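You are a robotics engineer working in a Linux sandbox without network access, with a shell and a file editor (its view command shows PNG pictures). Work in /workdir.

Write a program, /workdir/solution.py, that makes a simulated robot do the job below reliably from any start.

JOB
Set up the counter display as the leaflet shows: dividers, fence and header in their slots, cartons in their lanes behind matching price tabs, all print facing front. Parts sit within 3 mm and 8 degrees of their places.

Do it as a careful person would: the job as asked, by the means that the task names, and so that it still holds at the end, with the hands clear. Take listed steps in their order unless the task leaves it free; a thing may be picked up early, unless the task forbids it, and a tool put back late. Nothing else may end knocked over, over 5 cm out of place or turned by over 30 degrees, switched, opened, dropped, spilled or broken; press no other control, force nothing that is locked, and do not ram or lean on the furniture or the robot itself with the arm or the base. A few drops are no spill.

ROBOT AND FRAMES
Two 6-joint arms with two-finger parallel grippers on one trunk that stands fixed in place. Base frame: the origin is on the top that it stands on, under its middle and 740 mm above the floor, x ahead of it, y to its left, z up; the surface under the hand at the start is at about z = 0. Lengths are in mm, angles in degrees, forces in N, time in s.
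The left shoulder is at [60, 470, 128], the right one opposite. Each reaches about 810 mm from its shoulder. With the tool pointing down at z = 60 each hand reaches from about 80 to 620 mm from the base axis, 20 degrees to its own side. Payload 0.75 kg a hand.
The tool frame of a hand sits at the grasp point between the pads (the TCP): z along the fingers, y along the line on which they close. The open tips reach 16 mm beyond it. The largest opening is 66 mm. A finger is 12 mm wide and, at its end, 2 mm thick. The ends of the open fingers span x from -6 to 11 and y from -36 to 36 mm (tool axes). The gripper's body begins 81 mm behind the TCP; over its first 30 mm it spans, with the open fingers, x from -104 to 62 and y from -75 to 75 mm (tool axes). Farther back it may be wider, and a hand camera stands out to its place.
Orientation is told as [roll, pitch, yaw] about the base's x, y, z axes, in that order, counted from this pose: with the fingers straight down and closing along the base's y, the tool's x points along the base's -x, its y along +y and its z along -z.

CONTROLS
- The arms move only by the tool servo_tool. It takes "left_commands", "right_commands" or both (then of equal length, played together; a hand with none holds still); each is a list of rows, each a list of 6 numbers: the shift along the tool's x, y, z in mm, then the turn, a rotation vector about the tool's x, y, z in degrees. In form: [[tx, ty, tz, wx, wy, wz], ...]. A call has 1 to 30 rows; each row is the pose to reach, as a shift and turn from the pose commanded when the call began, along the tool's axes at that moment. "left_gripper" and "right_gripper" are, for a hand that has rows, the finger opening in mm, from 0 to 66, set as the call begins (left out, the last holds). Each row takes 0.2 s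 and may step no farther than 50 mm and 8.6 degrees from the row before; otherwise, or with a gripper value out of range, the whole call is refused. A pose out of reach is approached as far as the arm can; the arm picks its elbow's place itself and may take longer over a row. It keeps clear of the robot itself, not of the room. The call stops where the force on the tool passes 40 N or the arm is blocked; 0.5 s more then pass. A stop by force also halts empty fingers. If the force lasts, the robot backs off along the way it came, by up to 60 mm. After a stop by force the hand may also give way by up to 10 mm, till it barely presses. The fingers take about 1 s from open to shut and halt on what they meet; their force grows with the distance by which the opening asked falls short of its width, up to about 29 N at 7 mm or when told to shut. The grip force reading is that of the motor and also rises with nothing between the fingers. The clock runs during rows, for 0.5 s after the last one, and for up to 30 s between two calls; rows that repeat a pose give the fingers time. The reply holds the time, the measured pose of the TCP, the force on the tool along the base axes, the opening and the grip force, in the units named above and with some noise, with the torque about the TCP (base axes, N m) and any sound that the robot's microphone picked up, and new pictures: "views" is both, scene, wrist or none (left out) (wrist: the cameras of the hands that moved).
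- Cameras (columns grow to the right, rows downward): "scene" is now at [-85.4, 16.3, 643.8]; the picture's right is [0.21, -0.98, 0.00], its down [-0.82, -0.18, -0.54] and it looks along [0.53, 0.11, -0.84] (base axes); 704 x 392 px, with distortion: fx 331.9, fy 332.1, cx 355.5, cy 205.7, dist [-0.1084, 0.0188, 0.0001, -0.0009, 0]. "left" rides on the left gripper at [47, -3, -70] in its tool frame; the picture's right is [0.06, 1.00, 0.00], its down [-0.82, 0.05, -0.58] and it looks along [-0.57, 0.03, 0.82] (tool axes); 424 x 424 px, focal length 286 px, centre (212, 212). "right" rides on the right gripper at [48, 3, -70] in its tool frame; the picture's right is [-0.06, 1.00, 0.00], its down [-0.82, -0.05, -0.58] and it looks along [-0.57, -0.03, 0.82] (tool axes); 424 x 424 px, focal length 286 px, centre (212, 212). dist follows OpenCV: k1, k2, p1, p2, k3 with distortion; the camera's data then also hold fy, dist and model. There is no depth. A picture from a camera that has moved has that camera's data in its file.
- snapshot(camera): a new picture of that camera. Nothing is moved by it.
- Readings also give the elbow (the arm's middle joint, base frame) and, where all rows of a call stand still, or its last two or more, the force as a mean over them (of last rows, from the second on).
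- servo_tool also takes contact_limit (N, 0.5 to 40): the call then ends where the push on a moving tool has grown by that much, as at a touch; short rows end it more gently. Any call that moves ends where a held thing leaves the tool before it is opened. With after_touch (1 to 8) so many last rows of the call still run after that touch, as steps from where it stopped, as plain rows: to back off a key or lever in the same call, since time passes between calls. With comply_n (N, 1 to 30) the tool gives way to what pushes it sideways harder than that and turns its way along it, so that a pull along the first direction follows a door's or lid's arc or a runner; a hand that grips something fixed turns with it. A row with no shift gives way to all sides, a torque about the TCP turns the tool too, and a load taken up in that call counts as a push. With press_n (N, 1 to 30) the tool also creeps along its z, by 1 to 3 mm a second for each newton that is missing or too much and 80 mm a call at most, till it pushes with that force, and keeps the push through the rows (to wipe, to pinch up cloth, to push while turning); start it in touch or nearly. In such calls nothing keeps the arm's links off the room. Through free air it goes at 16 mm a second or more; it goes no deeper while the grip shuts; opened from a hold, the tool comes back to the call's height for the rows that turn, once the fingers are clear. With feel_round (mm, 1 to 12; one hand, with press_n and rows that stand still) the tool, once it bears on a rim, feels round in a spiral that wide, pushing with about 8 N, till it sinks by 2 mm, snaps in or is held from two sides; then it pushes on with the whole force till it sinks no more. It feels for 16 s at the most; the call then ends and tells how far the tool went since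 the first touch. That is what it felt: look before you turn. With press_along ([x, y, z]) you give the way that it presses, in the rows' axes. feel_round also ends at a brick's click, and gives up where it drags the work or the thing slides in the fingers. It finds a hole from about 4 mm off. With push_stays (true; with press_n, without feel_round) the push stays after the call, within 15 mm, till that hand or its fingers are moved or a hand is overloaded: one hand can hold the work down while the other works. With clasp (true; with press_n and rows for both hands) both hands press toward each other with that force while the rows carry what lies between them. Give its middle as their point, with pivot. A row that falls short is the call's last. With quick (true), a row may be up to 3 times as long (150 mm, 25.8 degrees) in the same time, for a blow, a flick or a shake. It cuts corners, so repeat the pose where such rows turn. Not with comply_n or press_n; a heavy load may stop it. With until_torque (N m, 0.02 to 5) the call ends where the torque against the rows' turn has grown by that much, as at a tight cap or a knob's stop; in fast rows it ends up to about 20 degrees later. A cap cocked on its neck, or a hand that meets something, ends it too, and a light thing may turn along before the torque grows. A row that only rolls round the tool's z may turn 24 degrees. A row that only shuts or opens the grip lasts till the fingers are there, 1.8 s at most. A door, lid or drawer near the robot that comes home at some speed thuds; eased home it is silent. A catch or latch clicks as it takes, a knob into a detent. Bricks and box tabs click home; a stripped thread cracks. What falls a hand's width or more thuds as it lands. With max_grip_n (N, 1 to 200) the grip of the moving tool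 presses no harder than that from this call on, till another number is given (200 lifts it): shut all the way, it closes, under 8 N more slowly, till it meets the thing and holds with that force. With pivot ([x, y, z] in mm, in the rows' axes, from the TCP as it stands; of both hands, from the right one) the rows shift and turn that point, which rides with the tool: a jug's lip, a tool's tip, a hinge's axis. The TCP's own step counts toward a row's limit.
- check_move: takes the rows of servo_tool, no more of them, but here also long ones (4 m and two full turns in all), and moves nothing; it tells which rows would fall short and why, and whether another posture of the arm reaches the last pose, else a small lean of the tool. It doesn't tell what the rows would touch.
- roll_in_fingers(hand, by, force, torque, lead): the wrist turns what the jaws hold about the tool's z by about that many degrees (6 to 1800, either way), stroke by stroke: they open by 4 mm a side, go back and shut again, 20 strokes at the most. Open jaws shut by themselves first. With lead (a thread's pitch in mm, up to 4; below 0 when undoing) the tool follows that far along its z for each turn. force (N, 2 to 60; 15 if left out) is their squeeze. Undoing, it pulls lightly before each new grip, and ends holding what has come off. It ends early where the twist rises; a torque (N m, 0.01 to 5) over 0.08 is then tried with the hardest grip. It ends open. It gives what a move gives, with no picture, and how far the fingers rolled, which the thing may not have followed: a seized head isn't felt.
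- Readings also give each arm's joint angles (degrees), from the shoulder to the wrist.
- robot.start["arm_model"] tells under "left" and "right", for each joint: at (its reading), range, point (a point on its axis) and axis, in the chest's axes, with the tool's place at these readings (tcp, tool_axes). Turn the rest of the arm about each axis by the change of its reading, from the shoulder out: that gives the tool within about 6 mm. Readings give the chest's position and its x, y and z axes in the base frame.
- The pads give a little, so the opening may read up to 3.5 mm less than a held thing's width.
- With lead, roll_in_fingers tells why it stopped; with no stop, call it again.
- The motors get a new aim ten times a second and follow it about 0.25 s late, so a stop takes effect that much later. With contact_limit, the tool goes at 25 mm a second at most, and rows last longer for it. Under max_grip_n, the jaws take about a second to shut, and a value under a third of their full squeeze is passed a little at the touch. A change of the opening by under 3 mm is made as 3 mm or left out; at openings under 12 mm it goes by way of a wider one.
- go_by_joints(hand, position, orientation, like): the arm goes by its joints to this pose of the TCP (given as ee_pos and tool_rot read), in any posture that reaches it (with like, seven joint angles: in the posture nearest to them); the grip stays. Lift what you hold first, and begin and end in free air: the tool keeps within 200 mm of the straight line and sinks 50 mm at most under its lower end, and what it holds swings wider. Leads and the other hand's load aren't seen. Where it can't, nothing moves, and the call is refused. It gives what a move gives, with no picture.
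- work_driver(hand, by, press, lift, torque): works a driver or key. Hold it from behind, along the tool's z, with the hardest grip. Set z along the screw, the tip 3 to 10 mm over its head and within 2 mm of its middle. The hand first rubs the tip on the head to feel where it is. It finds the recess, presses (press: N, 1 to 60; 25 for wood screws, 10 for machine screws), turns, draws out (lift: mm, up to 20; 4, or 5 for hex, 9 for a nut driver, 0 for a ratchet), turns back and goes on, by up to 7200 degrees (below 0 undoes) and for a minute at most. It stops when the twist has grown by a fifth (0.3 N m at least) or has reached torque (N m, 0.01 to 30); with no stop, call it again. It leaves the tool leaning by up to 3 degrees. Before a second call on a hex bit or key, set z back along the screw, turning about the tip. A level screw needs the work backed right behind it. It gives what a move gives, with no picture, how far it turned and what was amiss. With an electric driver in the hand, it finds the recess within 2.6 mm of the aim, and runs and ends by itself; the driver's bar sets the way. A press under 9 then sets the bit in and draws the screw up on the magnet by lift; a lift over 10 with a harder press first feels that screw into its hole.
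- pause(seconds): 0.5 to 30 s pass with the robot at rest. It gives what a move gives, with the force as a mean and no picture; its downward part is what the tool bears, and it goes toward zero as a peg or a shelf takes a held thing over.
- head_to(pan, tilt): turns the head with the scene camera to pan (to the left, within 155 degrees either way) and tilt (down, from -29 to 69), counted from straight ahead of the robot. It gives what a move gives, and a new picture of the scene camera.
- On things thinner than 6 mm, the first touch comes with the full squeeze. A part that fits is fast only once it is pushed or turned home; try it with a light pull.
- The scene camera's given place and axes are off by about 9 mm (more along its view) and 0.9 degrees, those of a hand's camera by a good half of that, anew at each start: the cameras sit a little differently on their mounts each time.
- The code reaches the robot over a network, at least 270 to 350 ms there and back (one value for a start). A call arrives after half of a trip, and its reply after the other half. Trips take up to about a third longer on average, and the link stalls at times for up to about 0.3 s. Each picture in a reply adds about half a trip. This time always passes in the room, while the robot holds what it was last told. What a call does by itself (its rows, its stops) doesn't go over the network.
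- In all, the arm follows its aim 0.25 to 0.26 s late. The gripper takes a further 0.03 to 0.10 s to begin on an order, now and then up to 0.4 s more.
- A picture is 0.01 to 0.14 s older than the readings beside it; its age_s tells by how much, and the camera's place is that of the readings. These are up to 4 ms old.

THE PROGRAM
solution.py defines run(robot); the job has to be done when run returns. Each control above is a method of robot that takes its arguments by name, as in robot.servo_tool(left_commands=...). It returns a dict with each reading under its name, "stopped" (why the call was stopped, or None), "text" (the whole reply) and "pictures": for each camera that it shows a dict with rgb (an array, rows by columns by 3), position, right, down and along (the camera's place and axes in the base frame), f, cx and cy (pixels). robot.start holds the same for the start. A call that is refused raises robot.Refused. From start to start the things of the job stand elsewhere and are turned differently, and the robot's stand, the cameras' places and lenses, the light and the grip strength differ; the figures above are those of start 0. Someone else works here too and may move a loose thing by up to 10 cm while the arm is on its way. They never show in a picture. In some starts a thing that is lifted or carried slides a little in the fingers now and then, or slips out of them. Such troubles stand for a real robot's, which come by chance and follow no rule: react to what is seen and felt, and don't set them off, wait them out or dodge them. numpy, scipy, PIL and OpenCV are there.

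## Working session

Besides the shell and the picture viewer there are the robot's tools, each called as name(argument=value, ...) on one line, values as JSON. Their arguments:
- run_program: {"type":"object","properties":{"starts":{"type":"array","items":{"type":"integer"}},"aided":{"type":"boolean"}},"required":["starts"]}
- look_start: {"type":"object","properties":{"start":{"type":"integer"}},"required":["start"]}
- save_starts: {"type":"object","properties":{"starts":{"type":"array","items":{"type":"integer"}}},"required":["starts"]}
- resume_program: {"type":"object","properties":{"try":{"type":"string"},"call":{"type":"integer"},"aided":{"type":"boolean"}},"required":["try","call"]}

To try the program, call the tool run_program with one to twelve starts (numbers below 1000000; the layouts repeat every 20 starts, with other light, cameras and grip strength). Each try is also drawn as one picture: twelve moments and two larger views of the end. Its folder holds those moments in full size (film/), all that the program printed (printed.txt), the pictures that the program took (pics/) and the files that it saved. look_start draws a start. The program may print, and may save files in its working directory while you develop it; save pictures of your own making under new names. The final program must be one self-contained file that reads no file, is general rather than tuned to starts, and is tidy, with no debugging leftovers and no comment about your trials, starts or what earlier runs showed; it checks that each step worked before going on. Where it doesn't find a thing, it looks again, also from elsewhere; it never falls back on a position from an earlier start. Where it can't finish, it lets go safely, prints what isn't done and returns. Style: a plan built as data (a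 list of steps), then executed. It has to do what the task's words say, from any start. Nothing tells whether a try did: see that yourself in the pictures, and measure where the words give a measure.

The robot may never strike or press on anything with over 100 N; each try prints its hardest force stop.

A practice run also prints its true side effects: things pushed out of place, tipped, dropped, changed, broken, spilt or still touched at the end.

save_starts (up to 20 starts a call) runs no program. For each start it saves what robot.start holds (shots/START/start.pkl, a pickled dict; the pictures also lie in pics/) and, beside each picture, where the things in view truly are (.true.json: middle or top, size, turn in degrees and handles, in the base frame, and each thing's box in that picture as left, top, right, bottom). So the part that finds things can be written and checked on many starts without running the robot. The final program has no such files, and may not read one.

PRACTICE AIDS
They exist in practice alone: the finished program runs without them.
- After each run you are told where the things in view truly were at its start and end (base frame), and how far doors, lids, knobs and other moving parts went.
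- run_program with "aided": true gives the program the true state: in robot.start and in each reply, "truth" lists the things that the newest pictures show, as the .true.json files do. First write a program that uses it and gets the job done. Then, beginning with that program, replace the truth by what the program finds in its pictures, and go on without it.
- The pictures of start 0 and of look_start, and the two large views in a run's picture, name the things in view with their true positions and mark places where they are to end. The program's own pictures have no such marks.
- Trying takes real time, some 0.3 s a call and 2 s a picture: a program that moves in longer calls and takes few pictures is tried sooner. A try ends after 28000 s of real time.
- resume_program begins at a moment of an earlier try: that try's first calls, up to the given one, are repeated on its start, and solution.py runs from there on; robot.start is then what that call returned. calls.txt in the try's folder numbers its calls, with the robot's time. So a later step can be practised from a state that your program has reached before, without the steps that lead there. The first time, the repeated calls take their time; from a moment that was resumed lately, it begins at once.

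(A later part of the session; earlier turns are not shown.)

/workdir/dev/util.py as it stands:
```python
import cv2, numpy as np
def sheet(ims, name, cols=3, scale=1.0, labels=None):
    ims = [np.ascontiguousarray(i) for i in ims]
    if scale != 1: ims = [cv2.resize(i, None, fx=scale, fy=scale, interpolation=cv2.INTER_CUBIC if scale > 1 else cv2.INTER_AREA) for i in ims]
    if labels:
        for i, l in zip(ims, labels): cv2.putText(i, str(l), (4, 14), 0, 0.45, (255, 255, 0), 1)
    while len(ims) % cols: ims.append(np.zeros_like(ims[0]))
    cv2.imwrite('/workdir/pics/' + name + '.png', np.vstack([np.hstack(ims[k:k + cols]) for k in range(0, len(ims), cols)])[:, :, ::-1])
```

```bash
cd /workdir && sed -n 1,350p src/f_work.py
```

```text
# ---------------------------------------------------------------------------------------------------------- work

# A leg carries a part with one arm and one grip (the tool's pose in the part's frame) to a stop: a step of the plan,
# or a pose in which the part waits.
Leg = namedtuple('Leg', 'part arm grip stop cost')
SURVEY_ORDER = (HEADER, STRAWS, PEGS, LIGHTS, FENCE, DIVIDER, TEAL_TAB, PURPLE_TAB, ORANGE_TAB)
CARTON_GRIP = 6  # N
RELAY, CROSSWISE = 30, 45  # the costs of a further leg, and of taking a carton by its front and back
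RIGHTING_SPOTS = ((170, 0), (200, 170), (200, -170), (330, 250), (330, -250))
TRIES = 16  # legs and setbacks for one step
# By how much a thin part is aimed off its slot, across and along, in one try after the other.
NUDGES = ((0, 0), (0, 0), (1, 0), (-1, 0), (0, -1.5), (0, 1.5), (1, -1.5), (-1, 1.5), (1, 1.5), (-1, -1.5))
ROBOT_BOXES = [(-160, 45, -45, 45, 0, 700, 'black'), (-40, 140, 390, 550, 0, 160, 'black'),
               (-40, 140, -550, -390, 0, 160, 'black')]


def leaned(yaw, tilt):
    """The tool pointing down, turned by yaw, with its fingers swung by tilt away from its camera."""
    return turn('z', yaw) @ turn('y', -tilt) @ DOWN


def grips(part, pose):
    """The ways to take a part by the face that is on top in a pose, each with its cost."""
    level = levelling(pose)
    top = part.half @ np.abs(level[:3, 2])
    yaws = {90: 0, -90: 0} if part.thin else {0: 0, 180: 0, 90: CROSSWISE, -90: CROSSWISE}
    for yaw, tilt, sign in itertools.product(yaws, (0, 10, 20, 30, 38, 45, 52), (1, -1)):
        turned = leaned(yaw, sign * tilt)
        tips = apply(turned, np.array([(-3, 0, 16), (9, 0, 16)]))
        middle = apply(turned, np.array([3, 0, 8]))
        height = top - part.kind.bite - tips[:, 2].min()
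        yield level @ shift(-middle[0], -middle[1], height) @ turned, yaws[yaw] + 0.3 * tilt + 2 * max(0, tilt - 38)


def cheapest(legs):
    return min(legs, key=lambda leg: leg.cost, default=None)


def shows_print(part, grip):
    """Whether the hand's camera looks down on the print on a carton's top in this grip."""
    return not part.thin and grip[2, 2] < -0.7 and grip[2, 0] > -0.4


def backed(tool, distance):
    """A pose above a tool's, as straight above as it can be without a shift along the line on which it closes."""
    way = (0, 0, 1) - tool[:3, 1] * tool[2, 1]
    return shift(*distance * way / norm(way)) @ tool


class Workshop:
    """What is known of the room, and the work that the two arms do in it."""

    def __init__(self, robot):
        self.robot = robot
        self.arms = [Arm(robot, side) for side in ('left', 'right')]
        somewhere = shift(330, 0, FLOOR)
        self.tray, self.board, self.table, self.leaflet = (
            Body(boxes, somewhere) for boxes in (tray_boxes(), BOARD_BOXES, TABLE_BOXES, LEAFLET_BOXES))
        self.trunk = Body(ROBOT_BOXES, np.eye(4))
        self.racks, self.loose, self.placed = [], [], {}
        self.head_pose, self.head_white = None, None
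        self.ready = False
        self.leg = None  # the one under way
        self.setbacks = 0  # in the present step

    def other(self, arm):
        return self.arms[1 - self.arms.index(arm)]

    def things(self):
        return [self.table, self.board, self.tray, *self.racks, *self.loose, *self.placed.values()]

    def obstacles(self, but=None):
        return [body for body in self.things() if body is not but] + [self.leaflet, self.trunk]

    def scene(self, arm):
        """All that an arm's camera may see."""
        return self.things() + self.other(arm).bodies()

    def ground(self, point):
        """Height of what lies under a point; None outside the work area."""
        x, y, _ = apply(inv(self.tray.pose), point)
        if not (-330 < x < BOARD[1] + 45 and -600 < y < 600):
            return None
        if -112 < x < 92 and abs(y) < 108:
            return FLOOR
        return MAT if BOARD[0] < x < BOARD[1] and BOARD[2] < y < BOARD[3] else 0

    def resting(self, part, spot, turned=np.eye(4)):
        """The pose in which a part, turned as given, touches the ground at a spot."""
        ground = self.ground(np.r_[spot[:2], 0]) or 0
        return shift(*spot[:2], ground + np.abs(turned[2, :3]) @ part.half) @ turn_of(turned)

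    def pose_of(self, stop):
        if not isinstance(stop, Step):
            return stop
        return self.tray.pose @ shift(stop.x, stop.y, stop.kind.size[2] / 2) @ turn('z', stop.yaw)

    def tray_in(self, view, doubt, ranges=None):
        """Where a view shows the tray, and how well."""
        tray = Body(tray_boxes(), self.tray.pose)
        bodies = [tray if body is self.tray else body for body in self.things()]
        fit = fit_body(tray, [view], bodies, tray.pose, (doubt, doubt, 0.01, 0.01, 0.01, doubt / 2), ranges)
        return tray.pose, fit

    def move_tray(self, pose):
        """Takes note that the tray has slid, with all that stands in it."""
        x, y, _, _, _, yaw = six(inv(self.tray.pose) @ pose)
        change = self.tray.pose @ shift(x, y, 0) @ turn('z', yaw) @ inv(self.tray.pose)
        for body in [self.tray, *self.placed.values(), *filter(self.in_tray, self.lying_about())]:
            body.pose = motion(six(change @ body.pose))

    def in_tray(self, part):
        return self.ground(part.pose[:3, 3]) == FLOOR

    def lying_about(self, kind=None):
        """The loose parts that no hand holds."""
        return [part for part in self.loose if kind in (None, part.kind) and all(arm.load is not part for arm in self.arms)]

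    def travel(self, arm, goal, **options):
        arm.travel(goal, self.obstacles(arm.load) + self.other(arm).bodies(), **options)

    def has_room(self, arm, goal, margin, more=()):
        """Whether the open hand reaches a pose and keeps clear of everything there."""
        angles = arm.solve(goal)
        return angles is not None and clearance(arm.points(angles, OPEN), [*self.obstacles(), *more], margin) >= margin

    def park(self, arm):
        goal = shift(260, -420 * arm.inward, 240) @ DOWN
        if apart(arm.tool(), goal)[0] > 30:
            self.travel(arm, goal, least=-20)

    # Getting to know the room

    def prepare(self):
        for arm in self.arms:
            high = arm.raised(arm.angles, max(240, arm.reading[2, 3]))
            arm.move([high, arm.solve(shift(260, -420 * arm.inward, 240) @ DOWN)], 40, ease=True,
                     **{arm.side + '_gripper': OPEN})
        self.find_tray()
        self.look_around()
        for arm in self.arms:
            self.calibrate(arm)
            self.park(arm)
        self.ready = True

    def find_tray(self):
        x, _, z = self.robot.start['pictures']['scene']['position']
        tilt = np.degrees(np.arctan2(z, 330 - x))
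        furniture = [self.table, self.board, self.tray]
        for pan, more in ((0, 0), (0, 8), (20, 0), (-20, 0)):
            picture = self.robot.head_to(pan=pan, tilt=float(min(tilt + more, 68)))['pictures']['scene']
            view, middle = View(picture, camera_pose(picture)), shift(330, 0, FLOOR)
            for body in furniture:
                body.pose = middle
            move = search([view], lambda seen: seen.edges(furniture, [self.tray], 4), middle,
                          ((200, 6), (280, 6), 0, 0, 0, (24, 4)))
            for body in furniture + [self.leaflet]:
                body.pose = move @ middle
            if fit_camera(view, furniture, [self.tray], view.pose, (9, 9, 12, 1, 1, 1)).share > 0.6:
                self.head_pose, self.head_white = view.pose, self.white_in(view)
                return
        raise Setback('the tray was not found')

    def white_in(self, view):
        return np.median(view.read(view.image, view.project(apply(self.tray.pose, grid((45, 5), (70, 5), 0)))[0]), 0)

    def look_around(self):
        """Clears the head camera's view, and brings what is known up to date with its picture."""
        for arm in sorted(self.arms, key=lambda arm: arm.tool()[1, 3] * arm.inward):
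            self.park(arm)
        view = View(self.robot.snapshot(camera='scene')['pictures']['scene'], self.head_pose)
        for arm in self.arms:
            hide(view, arm.bodies() + [arm.load] * bool(arm.load), 6)
        pose, fit = self.tray_in(view, 3)
        if fit.share < 0.45:
            far, wide = self.tray_in(view, 50, ((110, 4), (110, 4), 0, 0, 0, (20, 4)))
            pose, fit = (far, wide) if wide.share > fit.share + 0.2 else (pose, fit)
        if fit.share > 0.45 and max(apart(pose, self.tray.pose)) > 3:
            self.move_tray(pose)
        self.survey(view, self.head_white, anew=True)

    def lacking(self, kind):
        known = self.loose + list(self.placed.values())
        return sum(step.kind is kind for step in PLAN) - sum(part.kind is kind for part in known)

    def forget(self, part):
        self.loose.remove(part)
        if part.rack:
            self.racks.remove(part.rack)

    def survey(self, view, white, anew=False):
        """Adds the loose parts that a view shows and that aren't known; anew, it also doubts the known ones."""
        masks = colour_masks(view, white)
        mat = np.array([(x, y, MAT - FLOOR) for x in BOARD[:2] for y in BOARD[2:]]) * (0.98, 0.98, 1)
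        masks['white'] &= outline(view, apply(self.board.pose, mat))
        masks['white'] &= ~outline(view, apply(self.tray.pose, self.tray.shell), 2)
        for kind in SURVEY_ORDER:
            doubted = [part for part in self.lying_about(kind) if anew and not self.in_tray(part)]
            known = [part for part in self.loose + list(self.placed.values())
                     if part not in doubted and kind.colour in (part.kind.colour, 'white')]
            count = self.lacking(kind) + len(doubted)
            found = find_parts(view, masks, kind, known, self.ground, count)
            new = [part for part in found if all(apart(part.pose, old.pose)[0] > 10 for old in doubted)]
            unseen = {old: absence(view, masks, self.things(), old) * (kind is not DIVIDER) for old in doubted
                      if all(apart(part.pose, old.pose)[0] > 10 for part in found)}
            for old in sorted(unseen, key=unseen.get, reverse=True):
                if unseen[old] > 0.35 or len(new) > self.lacking(kind):
                    self.forget(old)
            for part in new[:self.lacking(kind)]:
                self.add(part, view)

    def add(self, part, view):
        if part.kind is DIVIDER and part.pose[1, 0] < 0:
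            part.pose = part.pose @ turn('z', 180)
        self.loose.append(part)
        part.doubted = self.ready and not part.thin
        if max(part.kind.size) > 50:
            fit_body(part, [view], self.things(), part.pose, (5, 5, 0.01, 0.01, 0.01, 6))
        if part.thin:
            part.rack = Body(rack_boxes(part), part.pose)
            self.racks.append(part.rack)

    def calibrate(self, arm):
        """Learns an arm's errors from pictures of the tray taken in many postures."""
        postures = ((60, 0, 0, 250), (90, 15, 0, 220), (115, 0, 10, 230), (75, -18, 0, 210), (45, 28, 0, 230),
                    (30, 0, -15, 200), (0, 12, -20, 230), (-20, -5, -10, 220), (55, 5, 20, 190))
        shots = []
        for yaw, tilt, roll, distance in postures:
            turned = turn('z', yaw * arm.inward) @ turn('x', -roll * arm.inward) @ leaned(0, tilt)
            for aside in (25, 60, 95):
                goal = arm.aimed(turned, apply(self.tray.pose, np.array([-10, -aside * arm.inward, 0])), distance)
                if self.has_room(arm, goal, 35):
                    self.travel(arm, goal, margin=35)
                    shots.append((arm.picture(), arm.angles))
                    break
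        arm.mount = fit_mount([picture for picture, _ in shots], arm.gap, arm.mount)
        for picture, angles in shots + shots:
            if any(angles is sighting[0] for sighting in arm.sightings):
                continue
            view = arm.view(picture, angles)
            wide = 4 if arm.sightings else 12
            ranges = (0, 0, (2 * wide, wide), (wide, 0.65), (wide, 0.65), (0.7 * wide, 2.7))
            fit = fit_camera(view, self.things(), [self.tray], view.pose @ inv(arm.mount), (20, 20, 20, 6, 6, 6), ranges)
            if fit.share > 0.5:
                arm.learn(angles, view.pose @ inv(arm.mount), fit.information)
                arm.white = self.white_in(view) if arm.white is None else arm.white
        if len(arm.sightings) < 3:
            raise Setback(f'the {arm.side} camera could not make out the tray')

    def sight(self, arm):
        """A view of an arm's camera near the tray; it corrects the arm's model or, at rest, the tray's pose."""
        view = arm.view(arm.picture())
        hide(view, self.other(arm).bodies(), 2)
        expected = view.pose
        fit = fit_camera(view, self.things(), [self.tray], arm.tool(), (1.2, 1.2, 1.2, 0.3, 0.3, 0.3))
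        if fit.share < 0.4 or fit.count < 25:
            view.pose = expected
        elif np.abs(arm.angles - arm.sightings[-1][0]).max() < 0.1:
            view.pose = expected
            self.move_tray(self.tray_in(view, 1)[0])
        else:
            arm.learn(arm.angles, view.pose @ inv(arm.mount), fit.information)
        return view

    # Planning

    def effort(self, arm, part, grip, pose, rise):
        """How awkward it is to have the part at a pose with a grip and to lift it from there; inf if impossible."""
        low, high = arm.solve(pose @ grip), arm.solve(up(pose @ grip, rise))
        if low is None or high is None:
            return np.inf
        room = clearance(arm.points(low, min(OPEN, width_in(part, grip) + 10)), self.obstacles(part), 10)
        if room < 0.5:
            return np.inf
        return 2 * (10 - room) + 0.8 * max(0, 55 - high[2]) + 0.3 * max(0, abs(low[5]) - 110) + 0.3 * max(0, low[2] - 135)

    def best_leg(self, part, start, stop):
        best = Leg(part, None, None, stop, np.inf)
        end = self.pose_of(stop)
        for (grip, cost), arm in itertools.product(grips(part, start), self.arms):
            if (end @ grip)[2, 2] > -0.6 or isinstance(stop, Step) and not (part.thin or shows_print(part, grip)):
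                continue
            for pose, rise in ((end, 60), (start, 50)):
                cost += self.effort(arm, part, grip, pose, rise) if cost < best.cost else 0
            if cost < best.cost:
                best = Leg(part, arm, grip, stop, cost)
        return best if best.arm else None

    def spots(self, part, near, margin=30):
        """Where a part can stand clear of all else, on the mat or before the board; the nearest first."""
        others = [body for body in self.obstacles(part) if body not in (self.table, self.board)]
        for spot in sorted(grid((200, 10), (440, 20), 0) + (320, 0, 0), key=lambda spot: norm(spot[:2] - near)):
            heights = {self.ground(spot + corner * margin / 24) for corner in part.corners}
            if heights == {MAT} or (heights == {0} and spot[0] < self.board.pose[0, 3] and abs(spot[1]) < 250):
                if clearance(apply(self.resting(part, spot), part.shell), others, margin) >= margin:
                    yield spot

    def rests(self, part):
        """Where a part can wait between two legs: the free slots that fit it, or spots near to both arms."""
        if part.thin:
            return [step for step in PLAN if step.kind.size == part.kind.size and step not in self.placed]
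        return [self.resting(part, spot) for spot in itertools.islice(self.spots(part, (170, 0)), 0, 20, 5)]

    def plan_leg(self, part, step):
        """The next leg on a part's way to its place: the last one if one arm can well do it, else one to a rest."""
        direct = self.best_leg(part, part.pose, step)
        options = [direct] if direct else []
        for rest in self.rests(part) if not direct or direct.cost > RELAY else []:
            onward = rest is not step and self.best_leg(part, self.pose_of(rest), step)
            leg = onward and self.best_leg(part, part.pose, rest)
            if leg and apart(self.pose_of(rest), part.pose)[0] > 10:
                options.append(leg._replace(cost=leg.cost + onward.cost + RELAY))
        return cheapest(options)

    def clearing_legs(self, part):
        """Legs that take aside a carton which stands too close to a part."""
        for other in self.lying_about():
            if other is not part and not other.thin and part.distance(apply(other.pose, other.shell), 25) < 25:
                for spot in itertools.islice(self.spots(other, other.pose[:2, 3]), 0, 30, 3):
                    yield self.best_leg(other, other.pose, self.resting(other, spot))

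    def choose_leg(self, parts, step):
        legs = itertools.chain((self.plan_leg(part, step) for part in parts), *map(self.clearing_legs, parts))
        leg = next(filter(None, legs), None)
        if not leg:
            raise Setback(f'no way to grip the {step.kind.name}')
        return leg

    def righting_leg(self, part):
        """A leg that stands a fallen carton up on a free spot, or else lays it where another leg can do that."""
        def legs(start, spots, postures):
            return filter(None, (self.best_leg(part, start, self.resting(part, spot, posture))
                                 for spot in spots for posture in postures))

        def with_onward(leg):
            onward = cheapest(legs(leg.stop, [leg.stop[:3, 3]], upright))
            return leg._replace(cost=leg.cost + (onward.cost if onward else 500))

        free = [spot for near in RIGHTING_SPOTS for spot in itertools.islice(self.spots(part, near, 50), 1)]
        upright, lying, overturned = (QUARTER_TURNS[QUARTER_TURNS[:, 2, 2] == z] for z in (1, 0, -1))
        leg = (cheapest(legs(part.pose, free, upright)) or cheapest(map(with_onward, legs(part.pose, free, lying)))
               or cheapest(legs(part.pose, free, overturned)))
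        if not leg:
            raise Setback(f'no way to grip the fallen {part.kind.name}')
        return leg

    # Taking a part

    def locate(self, part, view, arm, sigma, ranges=None):
        """Corrects a loose part's pose by a view, and tells whether the view shows it well enough for that."""
```

```bash
cd /workdir && sed -n 351,700p src/f_work.py; cat src/z_dev.py
```

```text
        before, frame = part.pose, part.pose @ levelling(part.pose)
        if part.prints:
            fit = fit_print(part, view, frame, sigma, [r and (r[0], 2.5 * r[1]) for r in ranges or (0,) * 6])
        else:
            fit = fit_body(part, [view], self.scene(arm), frame, sigma, ranges)
        seen = fit.share > (0.4 if ranges else 0.33) and fit.count >= 15
        part.pose = part.pose if seen else before
        if part.rack:
            part.rack.pose = part.pose
        return seen

    def lose(self, part):
        """Gives up a part's pose; the next look around finds it anew."""
        self.forget(part)
        raise Setback(f'the {part.kind.name} is not where it was')

    def look_at(self, arm, part, turned):
        """Goes to where a camera has a good view of a part, and corrects the part's pose by it."""
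        self.park(self.other(arm))
        top = part.pose[:3, 3] + (0, 0, max(part.height() - 12, 0))
        nearest = max(150, 1.15 * max(part.kind.size[:2]))
        goals = (arm.aimed(turned @ turn('y', -lean) @ turn('x', roll), top, nearest + more)
                 for lean in (0, -12, 12, -24, 24, -36, -48) for more in (0, 30, 60, 100, -20)
                 for roll in ((18, -18) if part.thin else (0,)))
        goals = list(itertools.islice((goal for goal in goals if self.has_room(arm, goal, 20)), 3))
        if not goals:
            raise Setback(f'no view of the {part.kind.name}')
        self.travel(arm, goals[self.setbacks % len(goals)], **{arm.side + '_gripper': OPEN})
        view = arm.view(arm.picture())
        spin = (3, 1) if max(part.kind.size) > 100 else (40, 4)
        sigma = (10, 10, 0.5, 0.5, 2.5 if part.thin else 0.5, 10)  # a thin part leans in its slot
        if not self.locate(part, view, arm, sigma, ((12, 1.2), (12, 1.2), 0, 0, 0, spin)):
            self.lose(part)
        return view

    def inspect(self, part):
        """Finds out how a carton lies that may have toppled, from all the sides that the cameras reach."""
        looks, middle = {}, part.pose[:3, 3]
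        for arm in sorted(self.arms, key=lambda arm: middle[1] * arm.inward):
            for yaw in range(-150, 180, 60):
                goals = (arm.aimed(leaned(yaw, tilt), middle, distance) for tilt in (10, -5, -20) for distance in (250, 210))
                goal = None if yaw in looks else next((goal for goal in goals if self.has_room(arm, goal, 40)), None)
                if goal is not None:
                    self.park(self.other(arm))
                    self.travel(arm, goal, margin=35, **{arm.side + '_gripper': OPEN})
                    view = arm.view(arm.picture())
                    looks[yaw] = view, colour_masks(view, arm.white)
        if len(looks) < 2 or fit_fallen(part, looks.values(), [body for body in self.things() if body is not part]) < 0.5:
            self.lose(part)
        name_faces(part, looks.values(), self.things())
        part.doubted, part.faced, part.prints = False, True, None
        level = part.pose @ levelling(part.pose)
        flat = turn('z', np.degrees(np.arctan2(level[1, 0], level[0, 0]))) @ levelling(part.pose).T
        flat = self.resting(part, part.pose[:3, 3], flat)
        if max(apart(part.pose, flat)) < 9:
            part.pose = flat

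    def has_fallen(self, part):
        upright = self.resting(part, part.pose[:3, 3])
        return not part.thin and (part.pose[2, 2] < 0.985 or part.pose[2, 3] > upright[2, 3] + 8)

    def read_print(self, arm, part):
        """Finds out which way a part's print faces."""
        for yaw in sorted((0, 180), key=lambda yaw: -(part.pose @ turn('z', yaw))[0, 0]):
            view = self.look_at(arm, part, turn_of(part.pose @ leaned(yaw, 0)))
            side = print_side(view, colour_masks(view, arm.white), self.scene(arm), part)
            if side:
                part.pose, part.faced, part.prints = part.pose @ turn('z', 90 - 90 * side), True, None
                return
        raise Setback(f"the {part.kind.name}'s print could not be made out")

    def pick(self, leg):
        part, arm, grip = leg.part, leg.arm, leg.grip
        if not shows_print(part, grip):
            part.prints = None
        self.look_at(arm, part, turn_of(part.pose @ grip))
        above, opening = part.kind.bite + 14, min(OPEN, width_in(part, grip) + 16)
        self.travel(arm, backed(part.pose @ grip, above), **{arm.side + '_gripper': max(opening, 40)})
        view = arm.view(arm.picture())
        if not self.locate(part, view, arm, (1, 1, 0.3, 0.3, 0.3, 0.5)):
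            if not part.thin or absence(view, colour_masks(view, arm.white), self.things(), part) > 0.3:
                self.lose(part)
        if shows_print(part, grip):
            learn_print(part, view)
        if arm.gap > opening + 3:
            arm.set_gap(opening)
        arm.glide(backed(part.pose @ grip, above - 8))
        arm.settle(part.pose @ grip, 0.9)
        held = six(inv(part.pose @ grip) @ arm.tool())
        arm.set_gap(0, 200 if part.thin else CARTON_GRIP, rows=1 if part.thin else 8)
        if not max(1, width_in(part, grip) - 5) < arm.gap < width_in(part, grip) + 3:
            part.doubted = not part.thin
            raise Setback(f'the fingers did not close on the {part.kind.name}')
        part.pose = arm.tool() @ inv(grip @ motion(held * (1, 0, 1, 0, 1, 0)))  # the pads turn it and centre it
        if part.prints:
            view = arm.view(arm.picture())
            self.locate(part, view, arm, (2, 1, 2, 0.05, 0.05, 0.5))
            learn_print(part, view)
        arm.load, arm.grip, part.rack, self.leg = part, inv(part.pose) @ arm.tool(), None, leg
        arm.glide(up(arm.tool(), 30), free=False)

    # Putting it in its place

    def watch(self, watcher, part, poses, angles):
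        """Takes the free hand to where its camera best sees a part at the last of its poses, held at these angles."""
        worker = self.other(watcher)
        ghosts = [Part(part.kind, pose) for pose in poses]
        busy = self.obstacles(part) + ghosts + [body for q in angles for body in worker.bodies(q)]
        bodies = [body for body in self.things() if body is not part] + [ghosts[-1]] + worker.bodies(angles[-1])
        point = 0.7 * poses[-1][:3, 3] + 0.3 * self.tray.pose[:3, 3]
        best = (0, None)
        for yaw, tilt, distance in itertools.product((10, 30, 50, 70), (5, 20, 35), (220, 260, 310, 370)):
            goal = watcher.aimed(leaned(yaw * watcher.inward, tilt), point, distance)
            q = watcher.solve(goal)
            if q is None or goal[2, 3] < 100 or clearance(watcher.points(q, OPEN), busy, 25) < 25:
                continue
            view = watcher.view(self.robot.start['pictures'][watcher.side], q)
            edges = view.edges(bodies, [ghosts[-1]], 3.5)
            slopes = view.slopes(edges, poses[-1])
            spread = inv(slopes.T @ slopes + np.eye(6)).diagonal()
            merit = 1 / (spread @ (1, 1, 0.3, *np.radians(part.half[[2, 2, 1]]) ** 2))
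            best = max(best, (merit, goal), key=lambda option: option[0])
        if best[1] is None:
            raise Setback(f'no view of the place of the {part.kind.name}')
        self.travel(watcher, best[1], **{watcher.side + '_gripper': OPEN})

    def measure(self, arm):
        """Corrects the pose of the part in an arm's fingers: a carton by its print, a thin part by both cameras."""
        part = arm.load
        views = [self.sight(camera) for camera in ([arm, self.other(arm)] if part.thin else [arm])]
        part.pose = expected = arm.tool() @ inv(arm.grip)
        if part.thin:
            fit = fit_body(part, views, self.things(), arm.tool(), (4, 0.7, 3, 0.2, 3, 0.3))
            if fit.share < 0.6:
                near, part.pose = part.pose, expected
                wide = fit_body(part, views, self.things(), arm.tool(), (10, 0.7, 10, 0.2, 10, 0.3),
                                ((16, 1.3), 0, (16, 1.3), 0, (24, 1.5), 0))
                if wide.share < fit.share + 0.12 or wide.count < 1.2 * fit.count:
                    part.pose = near if fit.share > 0.3 else expected
        elif fit_print(part, views[0], arm.tool(), (10, 1, 10, 1, 10, 1),
                       ((12, 3), 0, (16, 4), 0, (24, 8), 0)).share < 0.4:
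            part.pose = expected
            raise Setback(f'the {part.kind.name} has shifted in the fingers')
        arm.grip = inv(part.pose) @ arm.tool()

    def end_heights(self, part):
        """Heights over the tray's floor of the lowest corners at a part's -y end and at its +y end."""
        heights = apply(inv(self.tray.pose) @ part.pose, part.corners)[:, 2].reshape(2, 2, 2)
        return heights.min((0, 2))

    def over(self, step, height, aside):
        """A pose above a step's place, and off it along the tray's x."""
        return self.tray.pose @ shift(aside, 0, height) @ inv(self.tray.pose) @ self.pose_of(step)

    def pass_gate(self, arm, step, rim, aside):
        """Eases the held part down past a rim; where only one end went in, the other one follows from there."""
        part, caught = arm.load, 0
        for attempt, (across, along) in enumerate(NUDGES):
            grip = shift(across, caught or along, 0) @ arm.grip if part.thin else arm.grip
            if not caught:
                arm.settle(self.over(step, rim + 3, aside) @ grip, 0.8, 3)
            arm.feel(self.over(step, rim - 6, aside) @ grip, min(3, (2 if part.thin else 1) + 0.3 * attempt))
            self.measure(arm)
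            ends = self.end_heights(part)
            if ends.max() < rim - 1.5 and apart(part.pose, self.pose_of(step))[1] < 6:
                return
            caught = np.sign(ends[0] - ends[1]) if part.thin and ends.min() < rim - 5 and attempt % 5 < 4 else 0
            if not caught:
                arm.glide(up(arm.tool(), rim + 5 - ends.min()), free=False)
                self.measure(arm)
        raise Setback(f'the {part.kind.name} would not go in')

    def insert(self, arm, step):
        part, (rim, aside) = arm.load, step.gates[0]
        self.travel(arm, self.over(step, rim + 16, aside) @ arm.grip)
        if part.thin:
            poses = [self.over(step, height, aside) for height in (85, 0, rim + 6)]
            angles = [arm.raised(arm.angles, (pose @ arm.grip)[2, 3]) for pose in poses]
            self.watch(self.other(arm), part, poses, angles)
        arm.glide(self.over(step, rim + 8, aside) @ arm.grip)
        self.measure(arm)
        for rim, next_aside in step.gates:
            if next_aside != aside:
                arm.glide(self.over(step, rim + 7, aside) @ arm.grip)
            aside = next_aside
            self.pass_gate(arm, step, rim, aside)
        if not part.thin:
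            arm.glide(self.over(step, 4, aside) @ arm.grip)
            arm.settle(self.over(step, 3, 0) @ arm.grip, 0.6, 3)
        arm.glide(self.over(step, -1.5 if part.thin else -0.5, 0) @ arm.grip, 1.5, free=False)

    def set_down(self, arm, target):
        self.travel(arm, up(target, 25) @ arm.grip)
        if arm.load.prints:
            with suppress(Setback):
                self.measure(arm)
        arm.glide(up(target, 6) @ arm.grip)
        arm.glide(up(target, -1.5) @ arm.grip, 1.5, free=False)

    def let_go(self, arm):
        part, arm.load = arm.load, None
        arm.set_gap(min(OPEN, width_in(part, arm.grip) + 12), rows=2)
        arm.glide(up(arm.tool(), part.kind.bite + 20), 6, free=False)

    def check(self, arm, part, step):
        """Measures a part that stands free in the tray, and raises a setback unless it is at its place."""
        views = [self.sight(camera) for camera in ([self.other(arm), arm] if part.thin else [arm])]
        part.pose = place = self.pose_of(step)
        if part.thin:
            fit = fit_body(part, views, self.things(), place, (2, 2, 2, 2, 2, 2))
        else:
            fit = fit_print(part, views[0], place, (5, 3, 8, 0.2, 0.2, 3), ((9, 3), (6, 3), (12, 4), 0, 0, 0))
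        if fit.share < 0.33:
            part.pose = place
            raise Setback(f'the {part.kind.name} could not be made out in its place')
        if not self.is_at(part, step):
            raise Setback(f'the {part.kind.name} is off its place')

    def is_at(self, part, step):
        distance, angle = apart(part.pose, self.pose_of(step))
        return distance < (3.5 if part.thin else 2.4) and angle < 6

    # The plan's steps

    def hunt(self, kind):
        """Looks from above with the hands for a part that the head doesn't see."""
        for arm, x, y in itertools.product(self.arms, (-90, 20, 130), (60, 190, 320)):
            goal = arm.aimed(leaned(0, 5), apply(self.tray.pose, np.array([x, -y * arm.inward, 0])), 270)
            if self.has_room(arm, goal, 20):
                self.park(self.other(arm))
                self.travel(arm, goal, **{arm.side + '_gripper': OPEN})
                self.survey(arm.view(arm.picture()), arm.white)
                if self.lying_about(kind):
                    return
        raise Setback(f'no {kind.name} was found')

    def take(self, step):
        """Picks up a part for a step, or one that is in the way, unless a close look finds the step done."""
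        if not self.lying_about(step.kind):
            self.hunt(step.kind)
        for part in self.lying_about():
            if part.doubted:
                self.inspect(part)
        for part in filter(self.has_fallen, self.lying_about()):
            self.pick(self.righting_leg(part))
            part.doubted = True
            return
        leg = self.choose_leg(sorted(self.lying_about(step.kind),
                                     key=lambda part: apart(part.pose, self.pose_of(step))[0]), step)
        if leg.part.kind is step.kind and not leg.part.faced:
            self.read_print(leg.arm, leg.part)
            leg = self.choose_leg([leg.part], step)
        if leg.part.kind is step.kind and self.is_at(leg.part, step):
            self.look_at(leg.arm, leg.part, turn_of(leg.part.pose @ leg.grip))
            if self.is_at(leg.part, step):
                return self.accept(leg.part, step)
        self.pick(leg)

    def accept(self, part, step):
        self.loose.remove(part)
        self.placed[step], self.setbacks = part, 0

    def deliver(self, leg, step):
        if isinstance(leg.stop, Step):
            self.insert(leg.arm, leg.stop)
            self.let_go(leg.arm)
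            self.check(leg.arm, leg.part, leg.stop)
        else:
            self.set_down(leg.arm, leg.stop)
            self.let_go(leg.arm)
        if leg.stop is step:
            self.accept(leg.part, step)

    def advance(self, step):
        """Carries a part one leg toward the step's place."""
        self.look_around()
        if not any(arm.load for arm in self.arms):
            self.take(step)
        if any(arm.load for arm in self.arms):
            self.deliver(self.leg, step)

    def put_aside(self, arm):
        part = arm.load
        poses = (self.resting(part, spot, turn('z', yaw) @ levelling(part.pose).T)
                 for spot in self.spots(part, part.pose[:2, 3]) for yaw in (0, 90, -90, 180))
        pose = next((pose for pose in poses if self.effort(arm, part, arm.grip, pose, 30) < np.inf), None)
        if pose is not None:
            self.set_down(arm, pose)
        self.let_go(arm)

    def recover(self, setback):
        """Brings the hands straight up into free air; a carton is put aside, to be taken afresh."""
        self.setbacks += 1
        if isinstance(setback, Slip):
            part = setback.part
            part.pose, part.doubted = self.resting(part, part.pose[:3, 3], part.pose), not part.thin
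        for arm in self.arms:
            try:
                if not arm.load and arm.gap < OPEN - 4:
                    arm.set_gap(min(OPEN, arm.gap + 12), rows=2)
                if arm.tool()[2, 3] < 200:
                    arm.move([arm.raised(arm.angles, arm.tool()[2, 3] + rise) for rise in (20, 40, 60)], 8, free=False)
                if arm.load and not arm.load.thin:
                    self.put_aside(arm)
            except Slip as slip:
                self.recover(slip)
            except Setback as further:
                print(further)

    def work(self, plan):
        """Does the steps in their order; stops at one that fails time and again."""
        tries = Counter()
        while True:
            step = next((step for step in plan if step not in self.placed), None)
            tries[step] += 1
            if step is None or tries[step] > TRIES:
                return
            try:
                if not self.ready:
                    self.prepare()
                self.advance(step)
            except Setback as setback:
                print(f'{setback}; trying again')
                self.recover(setback)

    def finish(self):
        """Leaves the hands empty and clear."""
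        for arm in self.arms:
            with suppress(Setback):
                if arm.load:
                    self.put_aside(arm)
        for arm in sorted(self.arms, key=lambda arm: arm.tool()[1, 3] * arm.inward):
            with suppress(Setback):
                self.park(arm)


def run(robot):
    shop = Workshop(robot)
    shop.work(PLAN)
    shop.finish()
    for step in PLAN:
        if step not in shop.placed:
            print(f'Not done: the {step.kind.name} at x = {step.x}, y = {step.y} in the tray.')


# ======== development tail ========
import pickle as _pk, time as _time, copy as _copy, os as _os, sys as _sys, traceback as _tb
np.set_printoptions(precision=2, suppress=True, linewidth=200)
_S = dict(n=0, t=0.0, shop=None, k=0, cpu=_time.process_time())
_log = open('trace.txt', 'w', buffering=1)
def _say(*a): print('[%d %.0fs]' % (_S['n'], _S['t']), *a, file=_log)
class _Proxy:
    def __init__(s, r): s._r = r; s.start = r.start; s.Refused = r.Refused
    def __getattr__(s, name):
        def f(**kw):
            r = getattr(s._r, name)(**kw); _S['n'] += 1; _S['t'] = r.get('time_s', _S['t'])
            extra = {k: v for k, v in r.items() if not k.startswith(('left', 'right', 'chest', 'head', 'time', 'text', 'pictures', 'truth')) and v}
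            extra.pop('stops so far', 0)
            if extra: _say('REPLY', extra)
            if 'time_s' in r: _S['last'] = r
            return r
        return f
def _light(b): return dict(low=b.low, high=b.high, colours=b.colours, pose=b.pose.copy(), kind=getattr(b, 'kind', None) and b.kind.name)
def _dump(tag, views, bodies, target, before, args):
    _S['k'] += 1; _os.makedirs('fits', exist_ok=True)
    _pk.dump(dict(tag=tag, n=_S['n'], views=[dict(pose=v.pose, focal=v.focal, centre=v.centre, free=np.packbits(v.free), png=cv2.imencode('.png', v.image.clip(0, 255).round().astype(np.uint8))[1]) for v in views],
                  bodies=[_light(b) for b in bodies], target=[bodies.index(b) for b in target], before=before, args=args), open('fits/%03d.pkl' % _S['k'], 'wb'))
    return _S['k']
_fb, _fc = fit_body, fit_camera
def fit_body(body, views, bodies, frame, sigma, ranges=None):
    T = body.pose; f = _fb(body, views, bodies, frame, sigma, ranges); who = _sys._getframe(1).f_code.co_name
    k = _dump(who, views, bodies, [body], T, (frame, sigma, ranges))
    _say('  #%d body' % k, who, body.kind.name if isinstance(body, Part) else 'tray', '%.2f %d' % f[:2], 'moved', six(inv(frame) @ body.pose @ inv(T) @ frame), 'at', six(inv(_S['shop'].tray.pose) @ body.pose) if isinstance(body, Part) else six(body.pose)); return f
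_fp = fit_print
def fit_print(body, view, frame, sigma, ranges):
    T = body.pose; f = _fp(body, view, frame, sigma, ranges); who = _sys._getframe(1).f_code.co_name
    k = _dump(who, [view], _S['shop'].things(), [body], T, (frame, sigma, ranges))
    _say('  #%d body' % k, who, body.kind.name, 'P%.2f' % f[0], 'moved', six(inv(frame) @ body.pose @ inv(T) @ frame), 'at', six(inv(_S['shop'].tray.pose) @ body.pose)); return f
def fit_camera(view, bodies, wanted, frame, sigma, ranges=None):
    T = view.pose; f = _fc(view, bodies, wanted, frame, sigma, ranges); who = _sys._getframe(1).f_code.co_name
    k = _dump(who, [view], bodies, wanted, T, (frame, sigma, ranges))
    _say('  #%d cam' % k, who, '%.2f %d' % f[:2], six(inv(frame) @ view.pose @ inv(T) @ frame)); return f
def _wrap(cls, name, after):
    old = getattr(cls, name)
    def new(self, *a, **k):
        r = old(self, *a, **k); after(self, r, *a, **k); return r
    setattr(cls, name, new)
def _off(arm, goal): return np.r_[(arm.tool() - goal)[:3, 3], six(arm.tool() @ inv(goal))[3:]]
def _force(arm): return np.array(_S['last'][arm.side + '_ft_force'])
_wrap(Arm, 'settle', lambda s, r, goal, *a, **k: _say('  settle', s.side, _off(s, goal)))
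_wrap(Arm, 'feel', lambda s, r, goal, *a, **k: _say('  feel', s.side, _off(s, goal), 'F', _force(s)))
_wrap(Arm, 'glide', lambda s, r, goal, *a, **k: k.get('free', True) or _say('  glide', s.side, _off(s, goal), 'F', _force(s)))
_wrap(Arm, 'set_gap', lambda s, r, *a, **k: _say('  gap', s.side, a, s.gap, _S['last'][s.side + '_grip_force']))
_wrap(Workshop, 'calibrate', lambda s, r, arm: _say('calibrated', arm.side, len(arm.sightings), arm.errors.round(2).tolist(), 'slack', arm.slack))
_wrap(Workshop, 'plan_leg', lambda s, r, part, step: _say('LEG', part.kind.name, r and (r.arm.side, 'final' if r.stop is step else s.pose_of(r.stop)[:3, 3], round(r.cost), 'yaw %.0f tilt %.0f' % (np.degrees(np.arctan2(-r.grip[0, 1], r.grip[1, 1])), np.degrees(np.arcsin(r.grip[2, 0])))), 'cpu %.0f' % (_time.process_time() - _S['cpu'])))
_wrap(Workshop, '__init__', lambda s, r, robot: _S.update(shop=s))
_si = Setback.__init__
def _plain(o, seen):
    if isinstance(o, (Body, Arm, Workshop)):
        if id(o) not in seen:
            seen[id(o)] = d = {'_class': type(o).__name__}
            d.update({k: _plain(v, seen) for k, v in o.__dict__.items() if k not in ('robot', 'rims', 'shell', 'leg')})
        return seen[id(o)]
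    if isinstance(o, Step): return ('Step', PLAN.index(o))
    if isinstance(o, Kind): return ('Kind', o.name)
    if isinstance(o, (list, tuple)): return (list if isinstance(o, list) else tuple)(_plain(x, seen) for x in o)
    if isinstance(o, dict): return {_plain(k, seen): _plain(v, seen) for k, v in o.items()}
    return o
def _save(name): _pk.dump(_plain(_S['shop'], {}), open(name, 'wb'))
def _setback(s, *a): _si(s, *a); _say('SETBACK', *a); _save('shop%d.pkl' % _S['n'])
_wrap(Workshop, 'forget', lambda s, r, part: _say('FORGET', part.kind.name, part.pose[:3, 3], _sys._getframe(2).f_code.co_name))
_wrap(Workshop, 'accept', lambda s, r, part, step: _say('PLACED', PLAN.index(step), part.kind.name, six(inv(s.pose_of(step)) @ part.pose)))
_ff, _nf = fit_fallen, name_faces
def fit_fallen(part, looks, others):
    looks = list(looks); T = part.pose; r = _ff(part, looks, others)
    k = _dump('fallen', [v for v, _ in looks], others + [part], [part], T, None)
    _say('  #%d fallen' % k, part.kind.name, '%.2f' % r, len(looks), part.pose[:3, 3], part.pose[:3, :3].T.round(2).tolist()); return r
def name_faces(part, looks, bodies):
    _nf(part, looks, bodies); _say('  faces', part.pose[:3, :3].T.round(2).tolist())
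_wrap(Workshop, 'righting_leg', lambda s, r, part: _say('RIGHT', part.kind.name, r.arm.side, round(r.cost), r.stop[:3, 3], r.stop[:3, 2], 'tool z', (part.pose @ r.grip)[:3, 2]))
_ps = print_side
def print_side(*a):
    r = _ps(*a); _say('  print side', r); return r
_wrap(Workshop, 'look_around', lambda s, r: _save('shop%d.pkl' % _S['n']))
Setback.__init__ = _setback
_run = run
def run(robot):
    t = _time.time()
    try: _run(_Proxy(robot))
    finally:
        print('cpu %.0f real %.0f' % (_time.process_time() - _S['cpu'], _time.time() - t))
        _pk.dump(dict(tray=_S['shop'].tray.pose, arms=[(a.side, a.sightings, a.errors, a.mount) for a in _S['shop'].arms]), open('state.pkl', 'wb'))
```

```bash
cd /workdir/dev && ls; cat fits.py; cat unl.py; cat headfit.py; cat ed.py; cat ../build.sh; cat tr; ls /workdir; ls /workdir/tries 2>/dev/null | tail -15
```

```text
__pycache__
ba.py
band.py
bot.py
dbg_travel.py
dry.py
dryfall.py
ed.py
faces.py
feels.py
fing.pkl
fits.py
g1.pkl
geo.py
headfit.py
heads.pkl
hit.py
kin.py
lib.py
multi.py
poses0.pkl
poses1.pkl
refit.py
remeasure.py
scene003.pkl
slides.py
t1.py
t2.py
t3.py
t4.py
t5.py
t6.py
t7.py
t8.py
t9.py
tr
u1.py
u2.py
u3.py
u4.py
u5.py
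u6.py
unl.py
util.py
vis.py
whygrip.py
from lib import *
def run_dir(r): return glob.glob("/workdir/runs/%03d_start%s" % (int(str(r).split(".")[0]), (str(r).split(".") + ["*"])[1]))[0]
OLD = {(150,146,130):'table',(62,80,106):'mat',(160,122,75):'wood',(215,215,208):'white',(86,90,92):'grey',(48,48,46):'black'}
OLD = {k: COLOURS[v] for k, v in OLD.items()}
def tags(r): return [(int(m[0]), m[1], m[2]) for m in __import__('re').findall(r'#(\d+) (?:cam|body) (\w+) (.*)', open(run_dir(r) + '/trace.txt').read())]
def pics(r, side, n=99):
    out = []
    for f in sorted(glob.glob(run_dir(r) + f'/pics/*_{side}.json'))[1:n + 1]:
        p = json.load(open(f)); p['rgb'] = cv2.imread(f[:-4] + 'png')[..., ::-1]; out.append(p)
    return out
def load_fit(r, k):
    d = pickle.load(open(f'{run_dir(r)}/fits/{k:03d}.pkl', 'rb'))
    views = []
    for v in d['views']:
        V = View.__new__(View); V.pose, V.focal, V.centre = v['pose'], v['focal'], v['centre']
        V.image = cv2.imdecode(v['png'], 1).astype(np.float32); V.free = np.unpackbits(v['free'])[:V.image[..., 0].size].reshape(V.image.shape[:2]); views.append(V)
    bodies = []
    for b in d['bodies']:
        if b['kind']: B = Part([k for k in SURVEY_ORDER if k.name == b['kind']][0], b['pose'])
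        else:
            B = Body.__new__(Body); B.low, B.high, B.colours, B.pose = b['low'], b['high'], np.array([OLD.get(tuple(c), c) for c in b['colours']], float), b['pose']
        bodies.append(B)
    return d, views, bodies, [bodies[i] for i in d['target']]
def load_shop(r, n):
    seen = {}
    def build(o):
        if isinstance(o, dict) and '_class' in o:
            if id(o) not in seen:
                cls = globals()[o['_class']]; seen[id(o)] = x = cls.__new__(cls)
                x.__dict__.update({k: build(v) for k, v in o.items() if k != '_class'})
            return seen[id(o)]
        if isinstance(o, tuple) and len(o) == 2 and isinstance(o[0], str) and o[0] == 'Step': return PLAN[o[1]]
        if isinstance(o, tuple) and len(o) == 2 and isinstance(o[0], str) and o[0] == 'Kind': return [k for k in SURVEY_ORDER if k.name == o[1]][0]
        if isinstance(o, (list, tuple)): return type(o)(build(x) for x in o)
        if isinstance(o, dict): return {build(k): build(v) for k, v in o.items()}
        return o
    w = build(pickle.load(open(f'{run_dir(r)}/shop{n}.pkl', 'rb'))); w.robot = type('R', (), dict(start=shot(0)[0]))
    return w
from fits import *
from hit import drawhit
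rng=np.random.default_rng(0); ims=[];labs=[]; res=[]
for r in sys.argv[1:]:
    fs=sorted(glob.glob(run_dir(r)+'/shop*.pkl'),key=lambda f:int(f.split('shop')[-1][:-4]))
    w=load_shop(r,int(fs[-1].split('shop')[-1][:-4]))
    for k,tag,rest in tags(r):
        if tag!='locate' or 'carton' not in rest or ' P' in rest: continue
        d,views,bodies,tg=load_fit(r,k); v=views[0]; p=tg[0]; frame,sigma,ranges=d['args']
        if not ranges: continue
        hand=[b for b in bodies if len(b.low)==12][0]
        arm=w.arms[0] if hand.pose[1,3]<0 else w.arms[1]
        u=unlettered(v,colour_masks(v,arm.white),p.kind); T=p.pose; row=[]
        for view in (v,u):
            out=[]
            for s in range(2):
                off=np.random.default_rng(k*7+s).normal(0,1,6)*(3,3,0,0,0,4)*s
                p.pose=frame@motion(off)@inv(frame)@d['before']; f=fit_body(p,[view],bodies,p.pose@levelling(p.pose),sigma,ranges)
                out.append((f.share,apart(p.pose,T)[0]))
            row+=out
        res.append(row)
        if max(x[1] for x in row)>1.2 or min(x[0] for x in row)<0.55:
            print(r,k,p.kind.name[:4],' '.join('%.2f/%.1f'%x for x in row)); ims.append(drawhit(u,bodies,[p],1.5,4,320)[0]); labs.append(f'{r} {k}')
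res=np.array(res); print(len(res),'share',res[:,:,0].mean(0),'median dist',np.median(res[:,:,1],0))
sheet(ims[:15],'f',5,1,labs[:15])
from fits import *
from hit import drawhit
r='15.148'; ims=[]
for k,tag,rest in tags(r):
    if tag!='tray_in' or k<300: continue
    d,views,bodies,tg=load_fit(r,k)
    v=views[0]
    if v.image.shape[1]<500: continue
    H=[b for b in bodies if getattr(b,'kind',None) is HEADER][0]
    tray=tg[0]
    if apart(H.pose,tray.pose)[0]>200: continue
    for dy in (-2,0,2):
        H.pose=tray.pose@shift(82.3,dy,70)
        f=fit_body(H,[v],bodies,H.pose,(0.5,4,0.5,2,1,0.3))
        print(k,f[:2],six(inv(tray.pose)@H.pose).round(2))
    ims.append(drawhit(v,bodies,[H],4,3,600)[0])
sheet(ims,'f',3,1,['']*len(ims))
def edit(f,*pairs):
    f='/workdir/src/'+f if '/' not in f else f
    s=open(f).read()
    for a,b in pairs:
        if isinstance(a,tuple):
            assert s.count(a[0])==1,(s.count(a[0]),a[0])
            i=s.index(a[0]); j=s.index(a[1],i) if a[1] else len(s); s=s[:i]+b+s[j:]
        else:
            assert s.count(a)==1,(s.count(a),a)
            s=s.replace(a,b)
    open(f,'w').write(s)
#!/bin/bash
# build.sh [final] [extra python]
cd /workdir
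if [ "$1" = final ]; then cat src/[a-y]_*.py > solution.py; else cat src/[a-z]_*.py > solution.py; echo "$1" >> solution.py; fi
python -c "import ast;ast.parse(open('solution.py').read())" && wc -l solution.py
#!/bin/bash
# tr RUN.START  -> compact trace
r=${1%.*}; s=${1#*.}
grep -v 'calibrat\|  gap ' /workdir/runs/$(printf %03d $r)_start$s/trace.txt | sed 's/  */ /g; s/\[ /[/g; s/ \]/]/g; s/\(\.[0-9]\)[0-9]\([] ]\)/\1\2/g' | cut -c1-${2:-150}
build.sh
dev
pics
runs
shots
solution.py
src
start0
```

```bash
cd /workdir/dev && cat hit.py lib.py && ./tr 15.150 170 | grep -v 'cam sight\|tray_in\|REPLY\|settle' | sed -n '/#210/,/#226/p' | head -50
```

```text
from fits import *
def drawhit(v,bodies,wanted,s=2,step=4,crop=None):
    E=v.edges(bodies,wanted,step); where,merit=v.steps(E,2)
    tot=(merit*np.exp(-0.5*(where/0.6)**2)).sum(1)
    im=cv2.resize(np.clip((v.image.clip(0)/255.)**0.75*255*np.where(v.free,1,0.6)[...,None],0,255).astype(np.uint8),None,fx=s,fy=s,interpolation=cv2.INTER_CUBIC)
    for u,t in zip(E.pixels,tot): cv2.circle(im,tuple((((u+0.5)*s-0.5)*8).round().astype(int)),9,(0,255,0) if t>0.25 else (255,0,255),-1,cv2.LINE_AA,3)
    if len(E.pixels):
        c=((E.pixels.min(0)+E.pixels.max(0))/2*s).astype(int); h=crop or 424
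        c=np.clip(c,h//2,np.array(im.shape[1::-1])-h//2); im=im[c[1]-h//2:c[1]+h//2,c[0]-h//2:c[0]+h//2]
    return im,(tot>0.25).mean() if len(tot) else 0
if __name__=='__main__':
    opts=dict(a.split('=') for a in sys.argv[1:] if '=' in a); ims=[];labs=[]
    for a in [a for a in sys.argv[1:] if '=' not in a]:
        r,ks=a.split(':')
        for k in ks.split(','):
            d,views,bodies,tg=load_fit(r,int(k.rstrip('ab')))
            for v in (views[:1] if k[-1]=='a' else views[1:] if k[-1]=='b' else views):
                im,sh=drawhit(v,bodies,tg,float(opts.get('s',2)),float(opts.get('step',4)),int(opts.get('crop',424))); ims.append(im); labs.append(f"{r} #{k} {d['tag']} {sh:.2f}")
    sheet(ims,'f',int(opts.get('c',4)),1,labs)
import glob, pickle, sys, time, json, copy
exec(compile(''.join(open(f).read() for f in sorted(glob.glob('/workdir/src/[a-y]_*.py'))), 'main', 'exec'))
sys.path.insert(0, '/workdir/dev')
from util import sheet
np.set_printoptions(precision=2, suppress=True, linewidth=200)
def draw(v, bodies, wanted=None, scale=2, step=3):
    E = v.edges(bodies, wanted or bodies, step)
    im = cv2.resize(np.clip((v.image.clip(0) / 255.) ** 0.75 * 255 * np.where(v.free, 1, 0.6)[..., None], 0, 255).astype(np.uint8), None, fx=scale, fy=scale, interpolation=cv2.INTER_CUBIC)
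    for u in E.pixels: cv2.circle(im, tuple((((u + 0.5) * scale - 0.5) * 8).round().astype(int)), 5, (0, 255, 0), -1, cv2.LINE_AA, 3)
    return im
NAMED={'lane divider':DIVIDER,'front fence':FENCE,'header panel':HEADER,'orange price tab':ORANGE_TAB,'teal price tab':TEAL_TAB,'purple price tab':PURPLE_TAB,'peg carton':PEGS,'straw carton':STRAWS,'tea light carton':LIGHTS}
def true_parts(things):
    return [Part(NAMED[t['name']], shift(*t['centre']) @ turn('z', t['yaw'] + 90)) for t in things if t['name'] in NAMED]
def shot(s):
    d = pickle.load(open(f'/workdir/shots/{s}/start.pkl', 'rb'))
    return d, true_parts(json.load(open(f'/workdir/shots/{s}/pics/000_scene.true.json'))['things'])
[376 814s] #210 body measure tea light carton P1.0 moved [0.0 -0. -0. 0.0 0.0 0.0] at [34. -53.3 56.1 -0.3 0.4 -0.0]
[379 819s] glide right [0.1 -0.1 1.8 0. 0.1 -0.0] F [0. 1.5 1.5]
[381 823s] glide right [0.1 -0.0 -1.0 -0.0 -0.0 0.0] F [-0.1 1.2 -2.1]
[382 823s] #212 body check tea light carton P0.9 moved [-0.4 0.6 0.0 0. 0.1 0.5] at [40.7 -51.8 29.0 0. 0.1 0.5]
[382 823s] PLACED 8 tea light carton [-0.4 0.6 0.0 0. 0.1 0.5]
[384 828s] LEG tea light carton ('right', 'final', 19, 'yaw -0 tilt -0') cpu 72
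[386 836s] #214 body locate tea light carton 0.4 66 moved [-8.4 0.8 0.0 0.0 -0.7 1.2] at [-222.5 117.6 11.4 -0.0 0.7 3.4]
[388 838s] #215 body locate tea light carton 0.4 94 moved [0.0 -0.0 -0.3 0.0 -0.1 -0.0] at [-222.5 117.7 11.1 -0.1 0.8 3.4]
[393 847s] #216 body locate tea light carton P0.9 moved [0.3 -0.0 -0.0 0. 0.0 0.2] at [-222.6 118.6 10.8 0.1 0.8 3.4]
[394 850s] glide right [-0.2 -0.7 -5.0 -0.4 0.0 -0.0] F [1. -0.2 -1.7]
[397 855s] #218 body measure tea light carton P0.9 moved [-0.0 0.0 0.0 -0.0 0.1 0.] at [-36.5 -51.4 74.8 0.9 0.2 -0.2]
[400 865s] feel right [-0.0 -0.8 -0.6 -0.1 0.0 0.0] F [0.4 0.6 0.9]
[401 865s] #220 body measure tea light carton P0.9 moved [0.0 -0. -0.0 0.1 -0.0 -0.0] at [-35.3 -53.5 58.3 -0.2 0.0 -0.0]
[406 874s] glide right [3.4 -1.9 1.0 -0. -0.2 -0.0] F [4.5 -0.5 8.2]
[408 878s] glide right [-8.3 1.7 -5.8 -0.6 0.8 0.8] F [0.1 -0.8 -1.9]
[409 878s] #222 body check tea light carton P-0.4 moved [4.7 5.5 6.2 0.2 0. -0.3] at [-36.5 -46.9 35.2 0.2 0. -0.3]
[409 878s] SETBACK the tea light carton could not be made out in its place
[412 886s] LEG tea light carton ('right', 'final', 20, 'yaw -0 tilt -0') cpu 75
[414 891s] #224 body locate tea light carton P-0.5 moved [-4.3 11. 0.6 0.8 1.0 10.2] at [-36.8 -63.5 29.6 -0.8 -1.0 10.2]
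[414 891s] FORGET tea light carton [300.8 -94.7 46.6] lose
[414 891s] SETBACK the tea light carton is not where it was
[417 898s] #226 body add tea light carton 0.5 15 moved [-5.1 -10.2 -0. -0. -0. 5.1] at [-23.8 -50.4 29. -0. -0. -74.7]
```

```bash
cd /workdir/dev && python hit.py 15.150:214,215 c=2 s=2 && ls /workdir/runs | tail -15
```

```text
014_start121
014_start132
014_start133
015_start140
015_start141
015_start142
015_start143
015_start144
015_start145
015_start146
015_start147
015_start148
015_start149
015_start150
015_start152
```

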